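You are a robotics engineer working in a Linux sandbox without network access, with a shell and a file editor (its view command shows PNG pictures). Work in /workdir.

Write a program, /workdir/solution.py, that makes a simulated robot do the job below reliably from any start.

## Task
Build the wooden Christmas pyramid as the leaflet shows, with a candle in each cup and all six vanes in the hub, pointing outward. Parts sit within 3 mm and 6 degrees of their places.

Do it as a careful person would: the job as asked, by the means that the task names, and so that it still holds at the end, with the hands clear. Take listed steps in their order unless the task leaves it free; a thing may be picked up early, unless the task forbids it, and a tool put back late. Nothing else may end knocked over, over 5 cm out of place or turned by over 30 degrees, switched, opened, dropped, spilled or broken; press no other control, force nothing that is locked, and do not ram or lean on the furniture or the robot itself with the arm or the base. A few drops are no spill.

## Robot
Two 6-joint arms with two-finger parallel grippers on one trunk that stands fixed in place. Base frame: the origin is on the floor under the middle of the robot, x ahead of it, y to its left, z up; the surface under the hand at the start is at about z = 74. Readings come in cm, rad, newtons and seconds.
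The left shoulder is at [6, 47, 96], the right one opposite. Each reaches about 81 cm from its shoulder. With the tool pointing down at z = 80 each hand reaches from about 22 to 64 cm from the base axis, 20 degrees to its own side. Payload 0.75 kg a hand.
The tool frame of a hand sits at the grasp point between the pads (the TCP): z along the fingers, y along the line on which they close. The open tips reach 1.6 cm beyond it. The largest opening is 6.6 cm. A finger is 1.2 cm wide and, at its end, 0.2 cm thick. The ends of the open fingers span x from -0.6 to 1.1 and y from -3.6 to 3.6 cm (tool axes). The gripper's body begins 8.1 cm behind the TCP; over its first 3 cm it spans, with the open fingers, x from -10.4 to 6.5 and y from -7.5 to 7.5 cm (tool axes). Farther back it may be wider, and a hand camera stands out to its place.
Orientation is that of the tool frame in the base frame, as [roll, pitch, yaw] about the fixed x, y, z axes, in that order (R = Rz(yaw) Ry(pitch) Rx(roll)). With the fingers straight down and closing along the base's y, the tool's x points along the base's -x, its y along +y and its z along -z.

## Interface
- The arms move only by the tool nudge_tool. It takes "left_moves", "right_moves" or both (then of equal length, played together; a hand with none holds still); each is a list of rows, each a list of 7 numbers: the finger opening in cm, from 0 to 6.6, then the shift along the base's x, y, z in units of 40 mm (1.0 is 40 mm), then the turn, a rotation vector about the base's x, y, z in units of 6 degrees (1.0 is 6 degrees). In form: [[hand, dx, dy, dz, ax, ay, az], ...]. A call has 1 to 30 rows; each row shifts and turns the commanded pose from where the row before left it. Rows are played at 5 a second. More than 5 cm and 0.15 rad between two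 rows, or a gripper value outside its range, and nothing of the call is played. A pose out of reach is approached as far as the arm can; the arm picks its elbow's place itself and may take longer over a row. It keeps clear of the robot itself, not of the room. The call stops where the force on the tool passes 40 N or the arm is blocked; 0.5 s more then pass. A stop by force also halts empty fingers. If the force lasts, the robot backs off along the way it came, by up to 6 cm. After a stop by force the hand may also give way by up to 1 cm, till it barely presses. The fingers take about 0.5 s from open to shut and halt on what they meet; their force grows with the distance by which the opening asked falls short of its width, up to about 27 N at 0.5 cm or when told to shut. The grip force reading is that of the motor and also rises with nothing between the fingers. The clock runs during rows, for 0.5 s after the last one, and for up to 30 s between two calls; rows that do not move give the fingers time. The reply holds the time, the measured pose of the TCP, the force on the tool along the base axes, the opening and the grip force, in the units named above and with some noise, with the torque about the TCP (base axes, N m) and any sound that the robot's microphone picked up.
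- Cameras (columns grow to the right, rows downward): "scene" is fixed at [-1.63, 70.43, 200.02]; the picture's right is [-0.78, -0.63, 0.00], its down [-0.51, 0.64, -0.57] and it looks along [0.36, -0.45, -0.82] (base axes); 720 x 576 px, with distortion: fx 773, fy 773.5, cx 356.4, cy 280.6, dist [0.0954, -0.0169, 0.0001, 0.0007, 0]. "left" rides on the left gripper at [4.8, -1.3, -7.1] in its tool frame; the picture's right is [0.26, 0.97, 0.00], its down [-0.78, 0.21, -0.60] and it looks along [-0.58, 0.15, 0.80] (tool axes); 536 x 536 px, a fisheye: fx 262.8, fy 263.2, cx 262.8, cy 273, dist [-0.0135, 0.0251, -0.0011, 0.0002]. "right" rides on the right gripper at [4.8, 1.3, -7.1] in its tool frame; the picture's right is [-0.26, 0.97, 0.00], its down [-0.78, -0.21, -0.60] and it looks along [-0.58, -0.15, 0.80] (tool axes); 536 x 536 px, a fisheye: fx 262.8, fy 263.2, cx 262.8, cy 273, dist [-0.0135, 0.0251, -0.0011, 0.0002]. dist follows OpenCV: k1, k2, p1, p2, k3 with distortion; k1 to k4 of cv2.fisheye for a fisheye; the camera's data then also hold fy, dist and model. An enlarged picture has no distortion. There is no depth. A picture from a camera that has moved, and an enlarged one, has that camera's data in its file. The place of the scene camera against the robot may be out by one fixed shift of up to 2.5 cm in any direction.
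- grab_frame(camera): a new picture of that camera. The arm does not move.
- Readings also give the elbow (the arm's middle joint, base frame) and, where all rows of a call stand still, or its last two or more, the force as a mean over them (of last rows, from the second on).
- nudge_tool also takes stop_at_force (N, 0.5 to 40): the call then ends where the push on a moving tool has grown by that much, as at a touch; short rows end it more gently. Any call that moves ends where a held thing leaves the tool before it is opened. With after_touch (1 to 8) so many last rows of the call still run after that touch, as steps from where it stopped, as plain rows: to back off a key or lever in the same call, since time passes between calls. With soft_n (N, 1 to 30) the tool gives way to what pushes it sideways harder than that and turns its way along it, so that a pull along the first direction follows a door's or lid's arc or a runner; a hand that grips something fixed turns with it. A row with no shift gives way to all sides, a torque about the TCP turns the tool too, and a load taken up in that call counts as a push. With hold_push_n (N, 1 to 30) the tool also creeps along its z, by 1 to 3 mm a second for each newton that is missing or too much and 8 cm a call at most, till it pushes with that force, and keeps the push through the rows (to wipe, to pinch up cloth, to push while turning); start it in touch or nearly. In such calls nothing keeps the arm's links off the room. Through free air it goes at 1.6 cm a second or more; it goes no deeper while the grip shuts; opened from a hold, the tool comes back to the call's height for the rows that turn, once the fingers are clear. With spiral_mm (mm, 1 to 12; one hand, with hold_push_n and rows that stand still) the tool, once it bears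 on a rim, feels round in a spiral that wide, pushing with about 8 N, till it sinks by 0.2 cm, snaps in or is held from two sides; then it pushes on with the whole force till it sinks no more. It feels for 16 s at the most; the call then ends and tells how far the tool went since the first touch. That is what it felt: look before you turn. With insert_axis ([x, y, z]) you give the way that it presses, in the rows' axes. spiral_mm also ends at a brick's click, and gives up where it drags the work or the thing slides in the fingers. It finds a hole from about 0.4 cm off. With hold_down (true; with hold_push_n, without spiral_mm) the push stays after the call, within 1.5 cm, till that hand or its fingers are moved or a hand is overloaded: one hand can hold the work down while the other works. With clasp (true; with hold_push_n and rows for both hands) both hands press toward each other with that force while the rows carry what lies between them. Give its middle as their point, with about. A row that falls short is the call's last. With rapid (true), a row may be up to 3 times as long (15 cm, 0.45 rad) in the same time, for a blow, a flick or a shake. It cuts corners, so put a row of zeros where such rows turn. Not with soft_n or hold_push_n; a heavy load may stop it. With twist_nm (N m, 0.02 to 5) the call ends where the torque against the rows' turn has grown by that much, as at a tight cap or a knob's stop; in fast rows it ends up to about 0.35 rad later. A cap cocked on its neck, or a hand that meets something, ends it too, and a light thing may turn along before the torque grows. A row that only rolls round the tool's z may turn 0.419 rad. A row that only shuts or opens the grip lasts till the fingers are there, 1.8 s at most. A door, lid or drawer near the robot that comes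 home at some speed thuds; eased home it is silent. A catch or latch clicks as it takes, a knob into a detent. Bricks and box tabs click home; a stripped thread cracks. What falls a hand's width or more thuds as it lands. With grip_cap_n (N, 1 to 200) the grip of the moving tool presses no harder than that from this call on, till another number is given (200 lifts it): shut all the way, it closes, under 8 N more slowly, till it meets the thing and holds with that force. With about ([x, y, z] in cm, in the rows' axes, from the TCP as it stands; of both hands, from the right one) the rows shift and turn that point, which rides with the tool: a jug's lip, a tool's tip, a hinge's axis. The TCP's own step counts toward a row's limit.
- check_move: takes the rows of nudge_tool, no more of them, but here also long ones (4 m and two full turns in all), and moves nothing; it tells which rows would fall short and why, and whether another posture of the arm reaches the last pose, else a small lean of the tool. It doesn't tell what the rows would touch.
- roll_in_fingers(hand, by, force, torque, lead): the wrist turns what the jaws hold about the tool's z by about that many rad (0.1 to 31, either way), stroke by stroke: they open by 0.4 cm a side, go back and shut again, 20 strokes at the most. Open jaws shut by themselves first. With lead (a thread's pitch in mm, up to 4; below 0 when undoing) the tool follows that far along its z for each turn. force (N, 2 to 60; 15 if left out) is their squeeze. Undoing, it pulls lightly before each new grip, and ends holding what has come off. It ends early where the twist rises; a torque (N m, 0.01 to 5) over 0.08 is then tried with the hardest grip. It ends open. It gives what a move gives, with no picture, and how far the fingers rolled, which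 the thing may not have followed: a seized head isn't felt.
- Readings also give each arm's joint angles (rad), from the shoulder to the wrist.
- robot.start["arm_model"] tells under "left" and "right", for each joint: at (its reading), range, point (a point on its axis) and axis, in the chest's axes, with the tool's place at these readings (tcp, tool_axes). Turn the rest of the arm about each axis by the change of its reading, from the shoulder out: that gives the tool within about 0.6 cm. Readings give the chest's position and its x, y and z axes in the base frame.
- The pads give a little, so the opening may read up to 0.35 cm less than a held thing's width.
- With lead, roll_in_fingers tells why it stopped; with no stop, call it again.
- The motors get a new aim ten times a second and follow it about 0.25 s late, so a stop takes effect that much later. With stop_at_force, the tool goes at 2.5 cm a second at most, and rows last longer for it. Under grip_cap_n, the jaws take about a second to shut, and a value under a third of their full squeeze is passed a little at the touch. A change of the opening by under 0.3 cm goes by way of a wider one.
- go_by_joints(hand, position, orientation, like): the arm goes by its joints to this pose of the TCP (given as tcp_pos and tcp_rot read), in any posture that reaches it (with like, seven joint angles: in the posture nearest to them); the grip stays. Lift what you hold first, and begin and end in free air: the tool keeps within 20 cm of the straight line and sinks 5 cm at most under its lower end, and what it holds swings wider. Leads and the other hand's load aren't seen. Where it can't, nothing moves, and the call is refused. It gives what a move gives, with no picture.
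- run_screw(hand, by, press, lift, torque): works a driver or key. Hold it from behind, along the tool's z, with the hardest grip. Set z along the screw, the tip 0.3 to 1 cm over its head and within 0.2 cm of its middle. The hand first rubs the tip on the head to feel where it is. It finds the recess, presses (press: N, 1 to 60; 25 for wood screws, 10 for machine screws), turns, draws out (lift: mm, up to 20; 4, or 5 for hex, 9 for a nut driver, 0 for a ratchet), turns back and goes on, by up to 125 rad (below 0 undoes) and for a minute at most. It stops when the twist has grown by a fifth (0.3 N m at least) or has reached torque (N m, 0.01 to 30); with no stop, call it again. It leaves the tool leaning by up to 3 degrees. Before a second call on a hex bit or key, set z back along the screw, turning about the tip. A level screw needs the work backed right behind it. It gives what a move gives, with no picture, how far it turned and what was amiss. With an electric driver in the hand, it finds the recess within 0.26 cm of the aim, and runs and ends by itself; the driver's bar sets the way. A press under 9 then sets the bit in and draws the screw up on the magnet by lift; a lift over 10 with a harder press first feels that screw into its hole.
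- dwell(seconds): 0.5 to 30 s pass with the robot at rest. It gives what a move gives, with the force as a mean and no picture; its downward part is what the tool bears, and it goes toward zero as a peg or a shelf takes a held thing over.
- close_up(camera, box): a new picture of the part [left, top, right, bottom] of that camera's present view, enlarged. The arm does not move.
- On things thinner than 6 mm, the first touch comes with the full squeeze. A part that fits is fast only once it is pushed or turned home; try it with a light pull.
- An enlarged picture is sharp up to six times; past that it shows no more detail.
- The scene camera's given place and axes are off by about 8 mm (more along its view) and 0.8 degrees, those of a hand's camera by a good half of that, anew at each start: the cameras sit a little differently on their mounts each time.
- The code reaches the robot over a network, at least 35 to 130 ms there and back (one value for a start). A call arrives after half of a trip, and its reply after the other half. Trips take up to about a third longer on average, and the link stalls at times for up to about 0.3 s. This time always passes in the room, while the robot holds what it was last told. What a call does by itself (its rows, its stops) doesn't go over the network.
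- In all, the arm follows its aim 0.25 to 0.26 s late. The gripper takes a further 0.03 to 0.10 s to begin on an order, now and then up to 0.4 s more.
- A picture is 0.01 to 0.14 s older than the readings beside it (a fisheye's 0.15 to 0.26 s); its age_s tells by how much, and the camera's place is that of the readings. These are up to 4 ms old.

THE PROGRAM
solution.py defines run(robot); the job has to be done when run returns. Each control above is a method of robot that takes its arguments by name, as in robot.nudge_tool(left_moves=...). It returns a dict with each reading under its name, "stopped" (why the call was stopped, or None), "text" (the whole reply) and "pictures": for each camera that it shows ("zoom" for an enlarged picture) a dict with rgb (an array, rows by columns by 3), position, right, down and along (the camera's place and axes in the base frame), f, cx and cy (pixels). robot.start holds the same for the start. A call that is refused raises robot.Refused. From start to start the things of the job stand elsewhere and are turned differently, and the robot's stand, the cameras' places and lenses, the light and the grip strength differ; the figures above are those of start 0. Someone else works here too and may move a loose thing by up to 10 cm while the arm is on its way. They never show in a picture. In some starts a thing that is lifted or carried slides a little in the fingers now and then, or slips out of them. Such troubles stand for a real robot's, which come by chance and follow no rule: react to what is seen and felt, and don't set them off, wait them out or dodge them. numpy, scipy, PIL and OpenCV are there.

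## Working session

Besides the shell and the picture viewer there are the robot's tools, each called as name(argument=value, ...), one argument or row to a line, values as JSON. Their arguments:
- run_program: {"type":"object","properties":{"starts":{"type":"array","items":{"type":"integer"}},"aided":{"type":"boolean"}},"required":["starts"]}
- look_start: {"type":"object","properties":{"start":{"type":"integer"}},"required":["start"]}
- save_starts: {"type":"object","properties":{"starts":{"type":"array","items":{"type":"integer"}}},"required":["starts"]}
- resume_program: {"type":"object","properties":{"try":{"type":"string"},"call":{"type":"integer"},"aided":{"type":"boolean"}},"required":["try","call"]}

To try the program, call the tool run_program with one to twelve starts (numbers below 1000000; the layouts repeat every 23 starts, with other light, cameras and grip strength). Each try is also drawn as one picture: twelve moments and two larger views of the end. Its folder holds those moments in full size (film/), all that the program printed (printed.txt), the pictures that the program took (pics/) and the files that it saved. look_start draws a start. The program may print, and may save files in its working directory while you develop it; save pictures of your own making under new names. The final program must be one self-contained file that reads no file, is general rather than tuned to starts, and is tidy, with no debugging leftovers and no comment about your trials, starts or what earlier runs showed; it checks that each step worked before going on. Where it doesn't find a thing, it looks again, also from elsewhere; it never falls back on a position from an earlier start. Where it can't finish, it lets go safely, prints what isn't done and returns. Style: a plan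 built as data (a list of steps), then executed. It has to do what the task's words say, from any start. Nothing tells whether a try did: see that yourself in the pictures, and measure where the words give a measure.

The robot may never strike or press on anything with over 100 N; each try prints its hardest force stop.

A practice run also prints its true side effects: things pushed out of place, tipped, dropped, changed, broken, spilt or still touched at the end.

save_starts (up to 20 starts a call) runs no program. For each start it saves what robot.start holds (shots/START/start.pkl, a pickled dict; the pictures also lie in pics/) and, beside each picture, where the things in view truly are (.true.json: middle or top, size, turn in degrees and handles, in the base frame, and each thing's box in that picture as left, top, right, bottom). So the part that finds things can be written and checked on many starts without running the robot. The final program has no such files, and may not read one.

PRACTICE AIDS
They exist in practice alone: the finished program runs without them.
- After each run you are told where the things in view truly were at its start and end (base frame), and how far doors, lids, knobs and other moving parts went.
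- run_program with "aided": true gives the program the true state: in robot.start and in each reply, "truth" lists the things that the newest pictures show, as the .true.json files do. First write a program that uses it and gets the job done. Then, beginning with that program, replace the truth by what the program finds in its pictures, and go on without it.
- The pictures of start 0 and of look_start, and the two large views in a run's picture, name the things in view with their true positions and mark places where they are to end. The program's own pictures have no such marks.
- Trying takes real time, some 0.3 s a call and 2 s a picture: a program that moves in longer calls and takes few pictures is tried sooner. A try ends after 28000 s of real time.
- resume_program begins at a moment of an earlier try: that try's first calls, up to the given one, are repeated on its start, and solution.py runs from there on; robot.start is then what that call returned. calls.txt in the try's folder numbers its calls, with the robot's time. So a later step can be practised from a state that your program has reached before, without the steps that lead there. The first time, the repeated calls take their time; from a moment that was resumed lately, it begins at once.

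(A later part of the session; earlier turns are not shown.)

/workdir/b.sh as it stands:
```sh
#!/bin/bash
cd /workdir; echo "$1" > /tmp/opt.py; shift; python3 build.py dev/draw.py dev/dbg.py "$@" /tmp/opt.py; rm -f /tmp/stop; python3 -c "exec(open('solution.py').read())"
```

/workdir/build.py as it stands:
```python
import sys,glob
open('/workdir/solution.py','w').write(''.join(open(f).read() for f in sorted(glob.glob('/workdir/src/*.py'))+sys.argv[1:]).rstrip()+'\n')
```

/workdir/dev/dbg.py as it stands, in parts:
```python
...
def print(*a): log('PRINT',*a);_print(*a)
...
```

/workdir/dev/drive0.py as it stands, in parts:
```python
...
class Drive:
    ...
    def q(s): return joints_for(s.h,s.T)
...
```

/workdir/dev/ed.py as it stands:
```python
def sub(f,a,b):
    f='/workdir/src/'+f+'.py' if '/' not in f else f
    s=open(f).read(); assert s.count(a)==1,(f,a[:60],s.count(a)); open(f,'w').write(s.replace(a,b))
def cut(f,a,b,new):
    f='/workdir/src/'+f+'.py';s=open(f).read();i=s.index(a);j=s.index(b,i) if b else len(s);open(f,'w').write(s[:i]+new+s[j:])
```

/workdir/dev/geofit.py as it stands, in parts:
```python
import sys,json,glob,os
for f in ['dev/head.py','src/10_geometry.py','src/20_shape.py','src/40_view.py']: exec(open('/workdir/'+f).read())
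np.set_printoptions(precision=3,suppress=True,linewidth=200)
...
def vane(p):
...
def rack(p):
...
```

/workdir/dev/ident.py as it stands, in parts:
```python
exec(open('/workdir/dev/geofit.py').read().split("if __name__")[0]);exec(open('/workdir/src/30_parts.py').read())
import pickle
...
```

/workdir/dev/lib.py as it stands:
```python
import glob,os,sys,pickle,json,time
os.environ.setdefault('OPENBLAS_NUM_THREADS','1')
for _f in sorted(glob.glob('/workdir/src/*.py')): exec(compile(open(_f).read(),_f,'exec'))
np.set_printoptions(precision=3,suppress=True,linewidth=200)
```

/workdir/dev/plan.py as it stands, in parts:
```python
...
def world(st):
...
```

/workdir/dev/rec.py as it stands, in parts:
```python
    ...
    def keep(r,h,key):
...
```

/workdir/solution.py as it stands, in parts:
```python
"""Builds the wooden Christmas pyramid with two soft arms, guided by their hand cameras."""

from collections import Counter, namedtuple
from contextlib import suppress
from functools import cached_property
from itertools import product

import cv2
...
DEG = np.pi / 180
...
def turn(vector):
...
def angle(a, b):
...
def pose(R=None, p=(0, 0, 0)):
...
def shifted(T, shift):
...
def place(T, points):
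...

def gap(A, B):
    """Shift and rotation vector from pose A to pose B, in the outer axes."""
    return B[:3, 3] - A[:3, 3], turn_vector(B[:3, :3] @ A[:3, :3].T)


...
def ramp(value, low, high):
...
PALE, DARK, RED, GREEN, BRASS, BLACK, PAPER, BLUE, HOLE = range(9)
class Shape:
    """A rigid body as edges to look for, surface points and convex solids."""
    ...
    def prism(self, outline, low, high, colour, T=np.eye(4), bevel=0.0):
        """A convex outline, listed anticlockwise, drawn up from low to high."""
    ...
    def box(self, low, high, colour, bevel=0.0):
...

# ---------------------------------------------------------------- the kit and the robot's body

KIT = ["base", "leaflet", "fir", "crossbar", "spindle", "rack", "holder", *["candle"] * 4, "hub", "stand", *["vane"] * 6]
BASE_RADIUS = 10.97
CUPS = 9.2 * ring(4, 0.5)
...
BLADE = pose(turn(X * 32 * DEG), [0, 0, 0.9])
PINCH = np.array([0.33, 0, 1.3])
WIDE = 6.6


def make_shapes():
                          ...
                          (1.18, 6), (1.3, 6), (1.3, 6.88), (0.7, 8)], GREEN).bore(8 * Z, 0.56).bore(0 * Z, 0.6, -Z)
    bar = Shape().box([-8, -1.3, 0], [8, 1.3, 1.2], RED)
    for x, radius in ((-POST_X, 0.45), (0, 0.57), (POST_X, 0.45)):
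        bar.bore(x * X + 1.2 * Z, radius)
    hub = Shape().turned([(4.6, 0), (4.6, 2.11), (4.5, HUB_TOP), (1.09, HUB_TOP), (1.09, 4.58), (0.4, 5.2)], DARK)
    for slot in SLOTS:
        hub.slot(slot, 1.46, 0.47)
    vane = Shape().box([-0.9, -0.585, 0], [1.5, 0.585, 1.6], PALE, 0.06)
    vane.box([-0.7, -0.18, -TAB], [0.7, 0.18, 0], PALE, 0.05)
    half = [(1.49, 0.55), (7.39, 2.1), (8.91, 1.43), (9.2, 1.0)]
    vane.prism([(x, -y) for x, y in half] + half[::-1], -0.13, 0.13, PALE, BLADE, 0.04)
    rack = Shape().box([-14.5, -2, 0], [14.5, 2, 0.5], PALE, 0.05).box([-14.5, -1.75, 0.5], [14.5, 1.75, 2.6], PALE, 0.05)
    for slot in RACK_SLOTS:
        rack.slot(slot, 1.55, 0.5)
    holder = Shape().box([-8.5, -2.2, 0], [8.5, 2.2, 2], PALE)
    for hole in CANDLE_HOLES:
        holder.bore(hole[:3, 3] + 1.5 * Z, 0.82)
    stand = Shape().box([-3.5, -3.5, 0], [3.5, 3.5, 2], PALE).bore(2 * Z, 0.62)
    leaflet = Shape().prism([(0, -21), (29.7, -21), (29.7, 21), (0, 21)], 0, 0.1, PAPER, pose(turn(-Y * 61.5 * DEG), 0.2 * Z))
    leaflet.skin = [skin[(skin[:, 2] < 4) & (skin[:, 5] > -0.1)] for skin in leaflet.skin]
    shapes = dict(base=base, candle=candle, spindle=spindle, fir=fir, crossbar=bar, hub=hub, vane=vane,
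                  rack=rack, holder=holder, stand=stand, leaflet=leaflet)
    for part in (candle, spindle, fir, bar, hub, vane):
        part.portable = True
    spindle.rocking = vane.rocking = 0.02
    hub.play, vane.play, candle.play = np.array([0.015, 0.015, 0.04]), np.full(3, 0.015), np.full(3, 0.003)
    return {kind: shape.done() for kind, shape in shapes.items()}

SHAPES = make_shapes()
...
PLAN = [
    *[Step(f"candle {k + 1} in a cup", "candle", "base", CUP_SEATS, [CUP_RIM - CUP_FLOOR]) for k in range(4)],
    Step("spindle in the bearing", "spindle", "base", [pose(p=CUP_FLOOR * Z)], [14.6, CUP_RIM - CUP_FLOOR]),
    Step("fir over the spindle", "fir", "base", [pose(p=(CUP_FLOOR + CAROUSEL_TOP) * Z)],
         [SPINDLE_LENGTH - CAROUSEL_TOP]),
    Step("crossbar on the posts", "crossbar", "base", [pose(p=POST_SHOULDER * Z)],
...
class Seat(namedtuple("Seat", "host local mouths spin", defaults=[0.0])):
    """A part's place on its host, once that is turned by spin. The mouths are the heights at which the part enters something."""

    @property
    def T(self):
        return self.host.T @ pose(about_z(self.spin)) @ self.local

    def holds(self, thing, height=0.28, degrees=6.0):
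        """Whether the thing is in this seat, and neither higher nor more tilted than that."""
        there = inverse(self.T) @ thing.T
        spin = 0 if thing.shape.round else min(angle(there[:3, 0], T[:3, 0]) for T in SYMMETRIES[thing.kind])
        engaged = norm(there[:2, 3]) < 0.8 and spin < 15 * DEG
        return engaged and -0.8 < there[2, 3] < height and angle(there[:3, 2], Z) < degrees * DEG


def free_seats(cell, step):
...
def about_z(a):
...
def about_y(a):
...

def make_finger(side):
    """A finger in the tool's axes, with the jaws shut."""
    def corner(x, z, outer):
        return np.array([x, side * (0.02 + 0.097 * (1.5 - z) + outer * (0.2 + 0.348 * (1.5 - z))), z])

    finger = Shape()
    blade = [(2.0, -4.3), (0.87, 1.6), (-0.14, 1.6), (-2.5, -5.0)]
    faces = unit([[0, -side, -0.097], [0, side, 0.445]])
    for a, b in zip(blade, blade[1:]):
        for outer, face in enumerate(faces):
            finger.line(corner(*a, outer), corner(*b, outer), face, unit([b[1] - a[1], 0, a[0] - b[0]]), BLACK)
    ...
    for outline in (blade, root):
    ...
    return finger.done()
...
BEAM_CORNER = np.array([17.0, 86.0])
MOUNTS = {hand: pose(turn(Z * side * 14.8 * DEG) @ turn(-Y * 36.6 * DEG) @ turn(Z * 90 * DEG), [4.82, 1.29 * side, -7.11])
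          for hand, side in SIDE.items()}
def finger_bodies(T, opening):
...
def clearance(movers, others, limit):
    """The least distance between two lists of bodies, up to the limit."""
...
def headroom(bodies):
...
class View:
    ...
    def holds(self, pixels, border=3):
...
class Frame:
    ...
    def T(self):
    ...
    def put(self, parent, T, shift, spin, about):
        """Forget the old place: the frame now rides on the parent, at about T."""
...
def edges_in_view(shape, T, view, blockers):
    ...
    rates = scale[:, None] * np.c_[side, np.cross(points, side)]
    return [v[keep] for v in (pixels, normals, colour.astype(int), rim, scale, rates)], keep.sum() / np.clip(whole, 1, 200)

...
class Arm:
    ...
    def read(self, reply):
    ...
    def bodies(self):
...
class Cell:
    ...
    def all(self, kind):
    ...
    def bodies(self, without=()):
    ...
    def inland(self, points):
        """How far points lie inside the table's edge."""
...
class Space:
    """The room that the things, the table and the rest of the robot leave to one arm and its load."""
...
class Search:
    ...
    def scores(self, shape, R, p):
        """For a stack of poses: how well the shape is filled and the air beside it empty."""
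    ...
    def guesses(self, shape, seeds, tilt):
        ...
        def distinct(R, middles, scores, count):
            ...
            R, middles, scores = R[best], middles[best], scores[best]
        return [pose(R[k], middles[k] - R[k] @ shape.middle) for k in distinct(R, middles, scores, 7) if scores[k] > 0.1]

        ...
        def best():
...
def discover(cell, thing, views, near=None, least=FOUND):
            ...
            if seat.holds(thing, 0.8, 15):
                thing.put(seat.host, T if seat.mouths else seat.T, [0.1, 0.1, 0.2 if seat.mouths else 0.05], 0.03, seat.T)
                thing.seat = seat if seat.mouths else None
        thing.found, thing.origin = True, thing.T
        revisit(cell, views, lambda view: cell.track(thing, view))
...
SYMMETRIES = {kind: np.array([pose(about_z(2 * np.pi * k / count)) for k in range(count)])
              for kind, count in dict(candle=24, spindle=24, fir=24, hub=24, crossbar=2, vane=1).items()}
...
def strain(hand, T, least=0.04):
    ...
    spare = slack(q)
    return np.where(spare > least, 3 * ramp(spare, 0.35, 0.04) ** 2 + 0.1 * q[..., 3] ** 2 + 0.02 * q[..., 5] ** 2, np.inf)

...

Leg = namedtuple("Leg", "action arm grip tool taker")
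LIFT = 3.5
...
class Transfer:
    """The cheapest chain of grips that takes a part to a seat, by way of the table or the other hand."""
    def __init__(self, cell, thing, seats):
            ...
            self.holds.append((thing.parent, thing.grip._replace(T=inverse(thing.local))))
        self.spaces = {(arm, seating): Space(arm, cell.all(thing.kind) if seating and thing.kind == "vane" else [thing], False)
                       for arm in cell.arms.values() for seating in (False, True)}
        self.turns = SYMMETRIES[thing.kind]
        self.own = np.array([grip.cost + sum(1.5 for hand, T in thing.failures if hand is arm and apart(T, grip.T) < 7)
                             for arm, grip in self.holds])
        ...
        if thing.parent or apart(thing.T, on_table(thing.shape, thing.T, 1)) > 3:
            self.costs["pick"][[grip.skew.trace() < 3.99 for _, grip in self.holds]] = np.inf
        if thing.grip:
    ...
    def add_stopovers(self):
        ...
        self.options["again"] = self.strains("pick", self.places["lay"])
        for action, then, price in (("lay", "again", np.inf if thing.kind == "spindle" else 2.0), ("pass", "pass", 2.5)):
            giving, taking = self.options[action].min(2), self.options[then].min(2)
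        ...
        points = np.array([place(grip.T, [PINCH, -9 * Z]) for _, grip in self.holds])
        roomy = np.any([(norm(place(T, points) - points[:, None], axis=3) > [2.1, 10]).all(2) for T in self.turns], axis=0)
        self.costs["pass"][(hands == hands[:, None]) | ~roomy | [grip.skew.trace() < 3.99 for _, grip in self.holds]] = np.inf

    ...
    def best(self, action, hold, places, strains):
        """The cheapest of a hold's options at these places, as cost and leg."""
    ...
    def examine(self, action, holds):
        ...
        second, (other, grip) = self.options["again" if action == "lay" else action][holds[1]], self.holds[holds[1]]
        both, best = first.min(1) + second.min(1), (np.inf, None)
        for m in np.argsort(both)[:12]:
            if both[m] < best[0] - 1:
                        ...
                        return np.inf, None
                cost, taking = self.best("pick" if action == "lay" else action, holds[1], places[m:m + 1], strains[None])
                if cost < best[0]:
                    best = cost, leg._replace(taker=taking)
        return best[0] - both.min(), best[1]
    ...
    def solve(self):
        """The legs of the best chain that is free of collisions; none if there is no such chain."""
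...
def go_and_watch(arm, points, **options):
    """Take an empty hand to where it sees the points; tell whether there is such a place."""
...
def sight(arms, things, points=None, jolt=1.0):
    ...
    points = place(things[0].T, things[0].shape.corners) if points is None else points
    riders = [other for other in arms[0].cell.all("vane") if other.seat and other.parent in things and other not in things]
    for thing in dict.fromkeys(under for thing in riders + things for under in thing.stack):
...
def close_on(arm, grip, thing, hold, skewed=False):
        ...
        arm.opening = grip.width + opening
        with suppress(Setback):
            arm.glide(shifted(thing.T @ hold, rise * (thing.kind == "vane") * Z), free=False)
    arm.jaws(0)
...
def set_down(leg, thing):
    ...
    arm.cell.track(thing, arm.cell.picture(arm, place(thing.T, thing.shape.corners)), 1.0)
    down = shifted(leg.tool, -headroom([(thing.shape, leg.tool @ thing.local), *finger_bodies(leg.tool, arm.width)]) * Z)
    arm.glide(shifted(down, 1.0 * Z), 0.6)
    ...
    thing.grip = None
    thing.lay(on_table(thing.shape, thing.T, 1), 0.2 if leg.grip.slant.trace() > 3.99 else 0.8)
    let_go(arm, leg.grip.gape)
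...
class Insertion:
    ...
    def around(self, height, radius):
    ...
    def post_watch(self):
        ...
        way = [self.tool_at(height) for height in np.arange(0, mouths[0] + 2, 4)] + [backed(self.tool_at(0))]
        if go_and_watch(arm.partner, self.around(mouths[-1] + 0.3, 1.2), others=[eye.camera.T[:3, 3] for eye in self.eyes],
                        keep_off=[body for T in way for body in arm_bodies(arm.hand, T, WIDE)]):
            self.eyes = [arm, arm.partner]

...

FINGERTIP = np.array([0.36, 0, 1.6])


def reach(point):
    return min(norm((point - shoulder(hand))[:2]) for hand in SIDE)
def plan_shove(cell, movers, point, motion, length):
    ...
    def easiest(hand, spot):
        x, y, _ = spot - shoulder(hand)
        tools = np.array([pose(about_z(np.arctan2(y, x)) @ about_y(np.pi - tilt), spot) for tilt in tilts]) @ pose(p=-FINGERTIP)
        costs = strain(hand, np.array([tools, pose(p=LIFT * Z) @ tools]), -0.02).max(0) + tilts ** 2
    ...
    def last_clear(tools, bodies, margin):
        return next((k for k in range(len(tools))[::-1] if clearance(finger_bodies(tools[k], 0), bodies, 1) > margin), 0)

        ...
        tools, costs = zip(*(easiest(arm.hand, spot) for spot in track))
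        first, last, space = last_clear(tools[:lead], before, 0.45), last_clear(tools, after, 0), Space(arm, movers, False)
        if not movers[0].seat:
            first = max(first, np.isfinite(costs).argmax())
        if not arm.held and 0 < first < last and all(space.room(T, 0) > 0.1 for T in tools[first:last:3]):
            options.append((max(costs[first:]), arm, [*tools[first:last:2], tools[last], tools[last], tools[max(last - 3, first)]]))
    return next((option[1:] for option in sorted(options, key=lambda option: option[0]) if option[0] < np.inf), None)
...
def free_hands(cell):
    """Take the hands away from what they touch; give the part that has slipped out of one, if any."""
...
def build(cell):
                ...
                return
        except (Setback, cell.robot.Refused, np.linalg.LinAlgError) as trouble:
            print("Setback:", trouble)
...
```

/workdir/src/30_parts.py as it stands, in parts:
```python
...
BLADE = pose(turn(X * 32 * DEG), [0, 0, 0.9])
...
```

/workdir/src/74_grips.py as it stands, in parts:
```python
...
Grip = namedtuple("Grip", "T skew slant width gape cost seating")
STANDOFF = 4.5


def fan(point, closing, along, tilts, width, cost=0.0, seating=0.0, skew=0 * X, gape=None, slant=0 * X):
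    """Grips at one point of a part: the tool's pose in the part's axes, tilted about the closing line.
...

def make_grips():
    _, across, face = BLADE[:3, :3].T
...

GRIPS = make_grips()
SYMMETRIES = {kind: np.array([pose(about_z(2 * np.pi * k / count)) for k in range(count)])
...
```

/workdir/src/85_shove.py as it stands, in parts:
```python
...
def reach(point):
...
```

```bash
cd /workdir && cat > /tmp/e.py <<'E'
exec(open('dev/ed.py').read())
sub('00_head','"""Builds the wooden Christmas pyramid with two soft arms, guided by their hand cameras."""','''"""Builds the wooden Christmas pyramid with two soft arms, guided by their hand cameras.

PLAN lists the leaflet's steps. The robot first surveys the table and fits models of the parts to its pictures;
one Kalman filter holds the places of all things together with the errors of the arms and the cameras.
For each step it plans a chain of grips, carries the part to its seat, inserts it while the other hand watches,
and checks that it sits right. After a setback it frees its hands, looks again and plans anew.
"""''')
sub('10_geometry','''def gap(A, B):''','''def is_turned(T):
    return T.trace() < 3.99


def gap(A, B):''')
sub('30_parts',"the kit and the robot's body","the kit")
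sub('30_parts','''"holder", *["candle"] * 4, "hub", "stand", *["vane"] * 6]''','''"holder",
       *["candle"] * 4, "hub", "stand", *["vane"] * 6]''')
sub('30_parts','''PALE, 0.05).box([-14.5, -1.75, 0.5]''','''PALE, 0.05)
    rack.box([-14.5, -1.75, 0.5]''')
sub('30_parts','''    leaflet = Shape().prism([(0, -21), (29.7, -21), (29.7, 21), (0, 21)], 0, 0.1, PAPER, pose(turn(-Y * 61.5 * DEG), 0.2 * Z))
''','''    propped = pose(turn(-Y * 61.5 * DEG), 0.2 * Z)
    leaflet = Shape().prism([(0, -21), (29.7, -21), (29.7, 21), (0, 21)], 0, 0.1, PAPER, propped)
''')
sub('30_parts','''PINCH = np.array([0.33, 0, 1.3])
WIDE = 6.6
''','')
sub('37_body','def make_finger(side):','''# ---------------------------------------------------------------- the robot's body

PINCH, FINGERTIP = np.array([0.33, 0, 1.3]), np.array([0.36, 0, 1.6])
WIDE = 6.6


def make_finger(side):''')
sub('85_shove','''FINGERTIP = np.array([0.36, 0, 1.6])


''','')
sub('32_steps','''spin. The mouths are the heights at which the part enters something."""''','''spin.

    The mouths are the heights above it at which the part, on its way down, enters something or goes over it.
    """''')
sub('37_body','''MOUNTS = {hand: pose(turn(Z * side * 14.8 * DEG) @ turn(-Y * 36.6 * DEG) @ turn(Z * 90 * DEG), [4.82, 1.29 * side, -7.11])''','''MOUNTS = {hand: pose(about_z(side * 14.8 * DEG) @ about_y(-36.6 * DEG) @ about_z(90 * DEG), [4.82, 1.29 * side, -7.11])''')
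sub('45_belief','''    return [v[keep] for v in (pixels, normals, colour.astype(int), rim, scale, rates)], keep.sum() / np.clip(whole, 1, 200)''','''    share = keep.sum() / np.clip(whole, 1, 200)
    return [v[keep] for v in (pixels, normals, colour.astype(int), rim, scale, rates)], share''')
sub('70_search','''        return [pose(R[k], middles[k] - R[k] @ shape.middle) for k in distinct(R, middles, scores, 7) if scores[k] > 0.1]''','''        best = distinct(R, middles, scores, 7)
        return [pose(R[k], middles[k] - R[k] @ shape.middle) for k in best if scores[k] > 0.1]''')
sub('72_survey','''                thing.put(seat.host, T if seat.mouths else seat.T, [0.1, 0.1, 0.2 if seat.mouths else 0.05], 0.03, seat.T)
                thing.seat = seat if seat.mouths else None
''','''                thing.seat, at, doubt = (seat, T, 0.2) if seat.mouths else (None, seat.T, 0.05)
                thing.put(seat.host, at, [0.1, 0.1, doubt], 0.03, seat.T)
''')
sub('74_grips','''    return np.where(spare > least, 3 * ramp(spare, 0.35, 0.04) ** 2 + 0.1 * q[..., 3] ** 2 + 0.02 * q[..., 5] ** 2, np.inf)''','''    cost = 3 * ramp(spare, 0.35, 0.04) ** 2 + 0.1 * q[..., 3] ** 2 + 0.02 * q[..., 5] ** 2
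    return np.where(spare > least, cost, np.inf)''')
sub('76_transfer','''        self.spaces = {(arm, seating): Space(arm, cell.all(thing.kind) if seating and thing.kind == "vane" else [thing], False)
''','''        fellows = cell.all("vane") if thing.kind == "vane" else [thing]
        self.spaces = {(arm, seating): Space(arm, fellows if seating else [thing], False)
''')
sub('76_transfer','''        for action, then, price in (("lay", "again", np.inf if thing.kind == "spindle" else 2.0), ("pass", "pass", 2.5)):''','''        stands = thing.kind != "spindle"
        for action, then, price in (("lay", "again", 2.0 if stands else np.inf), ("pass", "pass", 2.5)):''')
sub('76_transfer','''        roomy = np.any([(norm(place(T, points) - points[:, None], axis=3) > [2.1, 10]).all(2) for T in self.turns], axis=0)
        self.costs["pass"][(hands == hands[:, None]) | ~roomy | [grip.skew.trace() < 3.99 for _, grip in self.holds]] = np.inf''','''        roomy = np.any([(norm(place(T, points) - points[:, None], axis=3) > [2.1, 10]).all(2) for T in self.turns], 0)
        self.costs["pass"][(hands == hands[:, None]) | ~roomy | self.skewed] = np.inf''')
sub('76_transfer','''[[grip.skew.trace() < 3.99 for _, grip in self.holds]] = np.inf''','[self.skewed] = np.inf')
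sub('76_transfer','''        self.turns = SYMMETRIES[thing.kind]
''','''        self.turns, self.skewed = SYMMETRIES[thing.kind], np.array([is_turned(grip.skew) for _, grip in self.holds])
''')
sub('76_transfer','''self.best("pick" if action == "lay" else action, holds[1], places''','''self.best(then, holds[1], places''')
sub('76_transfer','''        both, best = first.min(1) + second.min(1), (np.inf, None)
''','''        both, best, then = first.min(1) + second.min(1), (np.inf, None), "pick" if action == "lay" else action
''')
sub('78_look','''    riders = [other for other in arms[0].cell.all("vane") if other.seat and other.parent in things and other not in things]''','''    riders = [vane for vane in arms[0].cell.all("vane") if vane.seat and vane.parent in things and vane not in things]''')
sub('80_skills','''    down = shifted(leg.tool, -headroom([(thing.shape, leg.tool @ thing.local), *finger_bodies(leg.tool, arm.width)]) * Z)''','''    lowest = headroom([(thing.shape, leg.tool @ thing.local), *finger_bodies(leg.tool, arm.width)])
    down = shifted(leg.tool, -lowest * Z)''')
sub('80_skills','''        if go_and_watch(arm.partner, self.around(mouths[-1] + 0.3, 1.2), others=[eye.camera.T[:3, 3] for eye in self.eyes],
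''','''        if go_and_watch(arm.partner, self.around(mouths[-1] + 0.3, 1.2),
                        others=[eye.camera.T[:3, 3] for eye in self.eyes],
''')
sub('80_skills','grip.skew.trace() < 3.99','is_turned(grip.skew)')
sub('80_skills','0.2 if leg.grip.slant.trace() > 3.99 else 0.8','0.8 if is_turned(leg.grip.slant) else 0.2')
sub('85_shove','''        tools = np.array([pose(about_z(np.arctan2(y, x)) @ about_y(np.pi - tilt), spot) for tilt in tilts]) @ pose(p=-FINGERTIP)''','''        heading = about_z(np.arctan2(y, x))
        tools = np.array([pose(heading @ about_y(np.pi - tilt), spot) for tilt in tilts]) @ pose(p=-FINGERTIP)''')
sub('85_shove','''        return next((k for k in range(len(tools))[::-1] if clearance(finger_bodies(tools[k], 0), bodies, 1) > margin), 0)''','''        clear = (k for k in reversed(range(len(tools))) if clearance(finger_bodies(tools[k], 0), bodies, 1) > margin)
        return next(clear, 0)''')
sub('85_shove','''        first, last, space = last_clear(tools[:lead], before, 0.45), last_clear(tools, after, 0), Space(arm, movers, False)
''','''        first, last = last_clear(tools[:lead], before, 0.45), last_clear(tools, after, 0)
        space = Space(arm, movers, False)
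''')
sub('85_shove','''            options.append((max(costs[first:]), arm, [*tools[first:last:2], tools[last], tools[last], tools[max(last - 3, first)]]))''','''            stroke = [*tools[first:last:2], tools[last], tools[last], tools[max(last - 3, first)]]
            options.append((max(costs[first:]), arm, stroke))''')
sub('90_run','np.linalg.LinAlgError','ValueError')
sub('90_run','''        with suppress(Setback):
            free_hands(cell)''','''        with suppress(Setback, cell.robot.Refused):
            free_hands(cell)''')
import re,glob
for f in glob.glob('src/*.py'):
    s=open(f).read();s=s.replace('.taker','.target').replace('tool taker"','tool target"').replace('taker=taking','target=taking');open(f,'w').write(s)
E
python3 /tmp/e.py && python3 build.py && grep -c '.\{121,\}' solution.py; grep -n 'taker\|3\.99' solution.py | cut -c1-80; sed -i 's/\.taker/.target/g' dev/*.py; cat > dev/drop.py <<'E'
exec(open('/workdir/dev/plan.py').read().split("if __name__")[0])
kind=sys.argv[1];res=Counter();rng=np.random.default_rng(1);t0=time.time()
for st in ('46','53','32'):
  for ri,rest in enumerate(SHAPES[kind].rests):
    for rep in range(3 if ri else 1):
        cell=world(st)
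        for step in PLAN:
            if step.part==kind: break
            t=next(t for t in cell.all(step.part) if not t.seat);s=free_seats(cell,step)[0];t.parent,t.local,t.seat=s.host,s.local,s
        t=cell.all(kind)[0];t.handled=True
        while 1:
            p=t.origin[:3,3]+rng.uniform(0,1)*(cell.kit[0].T[:3,3]-t.origin[:3,3])+rng.normal(0,5,3)
            t.local=pose(about_z(rng.uniform(0,7)),p*[1,1,0])@rest
            if clearance([t.body],cell.bodies([t]),1)>0 and cell.inland(t.middle)>2: break
        legs=Transfer(cell,t,free_seats(cell,step)).solve()
        res[round(angle(rest[:3,2],Z)/DEG),'-'.join(l.action[:3] for l in legs[1:]) or 'NONE']+=1
print(kind,'%.0fs'%(time.time()-t0),dict(sorted(res.items())))
E
echo candle spindle fir crossbar hub vane | timeout 570 xargs -n1 -P2 python3 dev/drop.py
```

```text
0
84:    return T.trace() < 3.99
1636:                    taker = arm_bodies(other.hand, places[m] @ self.turns[s
1637:                    room = clearance(arm_bodies(leg.arm.hand, leg.tool, leg
spindle 1s {(0, 'sea'): 3, (20, 'sea'): 9, (104, 'sea'): 9}
candle 3s {(0, 'sea'): 3, (90, 'NONE'): 2, (90, 'sea'): 7}
fir 5s {(0, 'sea'): 3, (101, 'NONE'): 2, (101, 'sea'): 7}
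crossbar 5s {(0, 'pas-sea'): 1, (0, 'sea'): 2, (90, 'NONE'): 3, (90, 'pas-sea'): 1, (90, 'sea'): 5}
hub 4s {(0, 'sea'): 3, (144, 'NONE'): 3, (144, 'sea'): 6, (180, 'NONE'): 9}
vane 23s {(77, 'NONE'): 1, (77, 'pas-sea'): 2, (90, 'NONE'): 2, (90, 'pas-pas-sea'): 7, (148, 'NONE'): 4, (148, 'pas-sea'): 5}
```

```bash
cd /workdir && cat > /tmp/e.py <<'E'
exec(open('dev/ed.py').read())
cut('74_grips','def make_grips():','GRIPS = make_grips()','''def vane_grips():
    """A vane is seated by its block; by its blade or its tab it can only be carried."""
    _, across, face = BLADE[:3, :3].T
    grips = fan([0.2, 0, 1.0], Y, -Z, range(-10, 51, 10), 1.2, slant=35 * X)
    grips += fan([0.2, 0, 1.0], Y, -Z, (-30, -20), 1.2, 0, CARRY_ONLY, slant=35 * X)
    for way in (-1, 1):
        grips += fan(place(BLADE, [6.6, 0.7 * way, 0]), -way * face, -way * across, range(-40, 81, 20), 0.26,
                     0, CARRY_ONLY)
    for skew in (22, 44, 62):
        grips += fan(place(BLADE, [6.6, -0.7, 0]), face, across, range(-40, 41, 20), 0.26,
                     (skew / 40) ** 2, CARRY_ONLY, -skew * X, 2.2 + skew / 35)
    grips += fan(place(BLADE, [7.35, 0, 0]), across, -face, range(-40, 41, 20), 4.2, 1.5, CARRY_ONLY, slant=25 * X)
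    grips += fan(-1.2 * Z, Y, Z, range(-50, 51, 25), 0.36, 1, CARRY_ONLY)
    return grips + fan(-1.2 * Z, X, Z, range(-60, 61, 30), 1.4, 2, CARRY_ONLY)


def crossbar_grips():
    grips = fan([2.5, 0, 0.85], Y, -Z, range(0, 73, 12), 2.6) + fan([5, 0, 0.85], Y, -Z, range(36, 73, 12), 2.6, 1)
    for way in (-1, 1):
        grips += fan([3.2, 0, 0.6], Z, way * Y, range(-40, 41, 20), 1.2, 1)
        for skew, gape in ((25, 5.2), (46, WIDE)):
            grips += fan([1, 0, 0.85], Y, -Z, range(30, 71, 20), 2.6, skew / 15, CARRY_ONLY, way * skew * Z, gape)
    return grips


def make_grips():
    """Round parts are held near their tops; lower grips serve to take them up when they have fallen over."""
    candle = fan(5.4 * Z, Y, -Z, range(0, 91, 10), 1.4) + fan(2.2 * Z, Y, -Z, range(60, 136, 25), 1.4, 3, CARRY_ONLY)
    fir = fan(6.55 * Z, Y, -Z, range(30, 91, 10), 2.6) + fan(4.55 * Z, Y, -Z, range(0, 91, 15), 3.6, 0.2)
    fir += fan(2.45 * Z, Y, -Z, range(60, 136, 25), 4.4, 3, CARRY_ONLY)
    return dict(
        base=fan(3.15 * Z, Y, -Z, range(0, 61, 20), 2.1),
        spindle=fan(17.5 * Z, Y, -Z, range(0, 76, 15), 1.0) + fan(12.5 * Z, Y, -Z, range(45, 91, 15), 1.0),
        hub=fan(3.7 * Z, Y, -Z, range(0, 71, 14), 2.2) + fan([3.0, 0, 1.1], Z, -X, range(-50, 51, 25), 2.2, 6),
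        candle=candle, fir=fir, crossbar=crossbar_grips(), vane=vane_grips())


''')
sub('74_grips','STANDOFF = 4.5\n','STANDOFF, CARRY_ONLY = 4.5, np.inf\n')
sub('dev/drop.py',"or 'NONE']","or 'NONE r%.0f c%.1f'%(reach(t.middle),clearance([t.body],cell.bodies([t]),9))]")
sub('dev/drop.py',"for rep in range(3 if ri else 1)","for rep in range(4 if ri and rest[2,2]>-.99 else 0)")
E
python3 /tmp/e.py; echo candle fir crossbar hub vane | timeout 570 xargs -n1 -P2 python3 dev/drop.py
```

```text
candle 4s {(90, 'NONE r40 c0.7'): 1, (90, 'NONE r54 c0.7'): 1, (90, 'sea'): 10}
fir 4s {(101, 'NONE r69 c1.5'): 1, (101, 'pas-sea'): 2, (101, 'sea'): 9}
crossbar 3s {(90, 'NONE r66 c5.0'): 1, (90, 'NONE r70 c0.2'): 1, (90, 'NONE r72 c2.7'): 1, (90, 'NONE r73 c1.9'): 1, (90, 'pas-sea'): 1, (90, 'sea'): 7}
hub 3s {(144, 'NONE r60 c1.2'): 1, (144, 'NONE r63 c1.3'): 1, (144, 'NONE r64 c5.0'): 1, (144, 'sea'): 9}
vane 29s {(90, 'NONE r41 c1.0'): 1, (90, 'NONE r54 c0.7'): 1, (90, 'NONE r71 c4.5'): 1, (90, 'pas-pas-sea'): 9, (148, 'NONE r44 c0.0'): 1, (148, 'pas-sea'): 11}
```

```bash
cd /workdir && timeout 400 python3 dev/plan.py 53 | cut -c1-900; cp -r src bak/src_e; ./b.sh "D.limit=5400"
```

```text
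53 0 31s can picL1.4/10 layL1.4/10 seaR1.4/60 | can picL1.4/60^ seaL1.4/60^ | can picL1.4/39^ seaL1.4/40^ | can picL1.4/10 seaL1.4/10 | spi picL1.0/45^ seaL1.0/45^ | fir picL2.6/50^ seaL2.6/50^ | cro picL2.6/48 seaL2.6/48 | hub picR2.2/56 seaR2.2/56 | van picR0.26/22^~62 pasR0.26/49 seaL1.2/40 | turn 47 | shoveL/23 [-2. -5.] | van picR0.26/47 pasR0.26/87^ seaL1.2/30 | turn 60 | shoveL/24 [-4. -6.] | van picR0.26/24~22 pasR0.26/75^ seaL1.2/30 | turn -93 | shoveR/31 [0. 9.] | van picL0.26/46 pasL0.26/69^ seaR1.2/40 | turn 134 | shoveL/27 [-6. -7.] | turn 60 | shoveL/24 [-4. -6.] | van picR1.2/33^ layR1.2/45^ pasR0.26/50 seaL1.2/30 | turn 147 | shoveL/24 [-4. -8.] | van picR1.2/1 layR1.2/43 pasR0.26/35 seaL1.2/30
```

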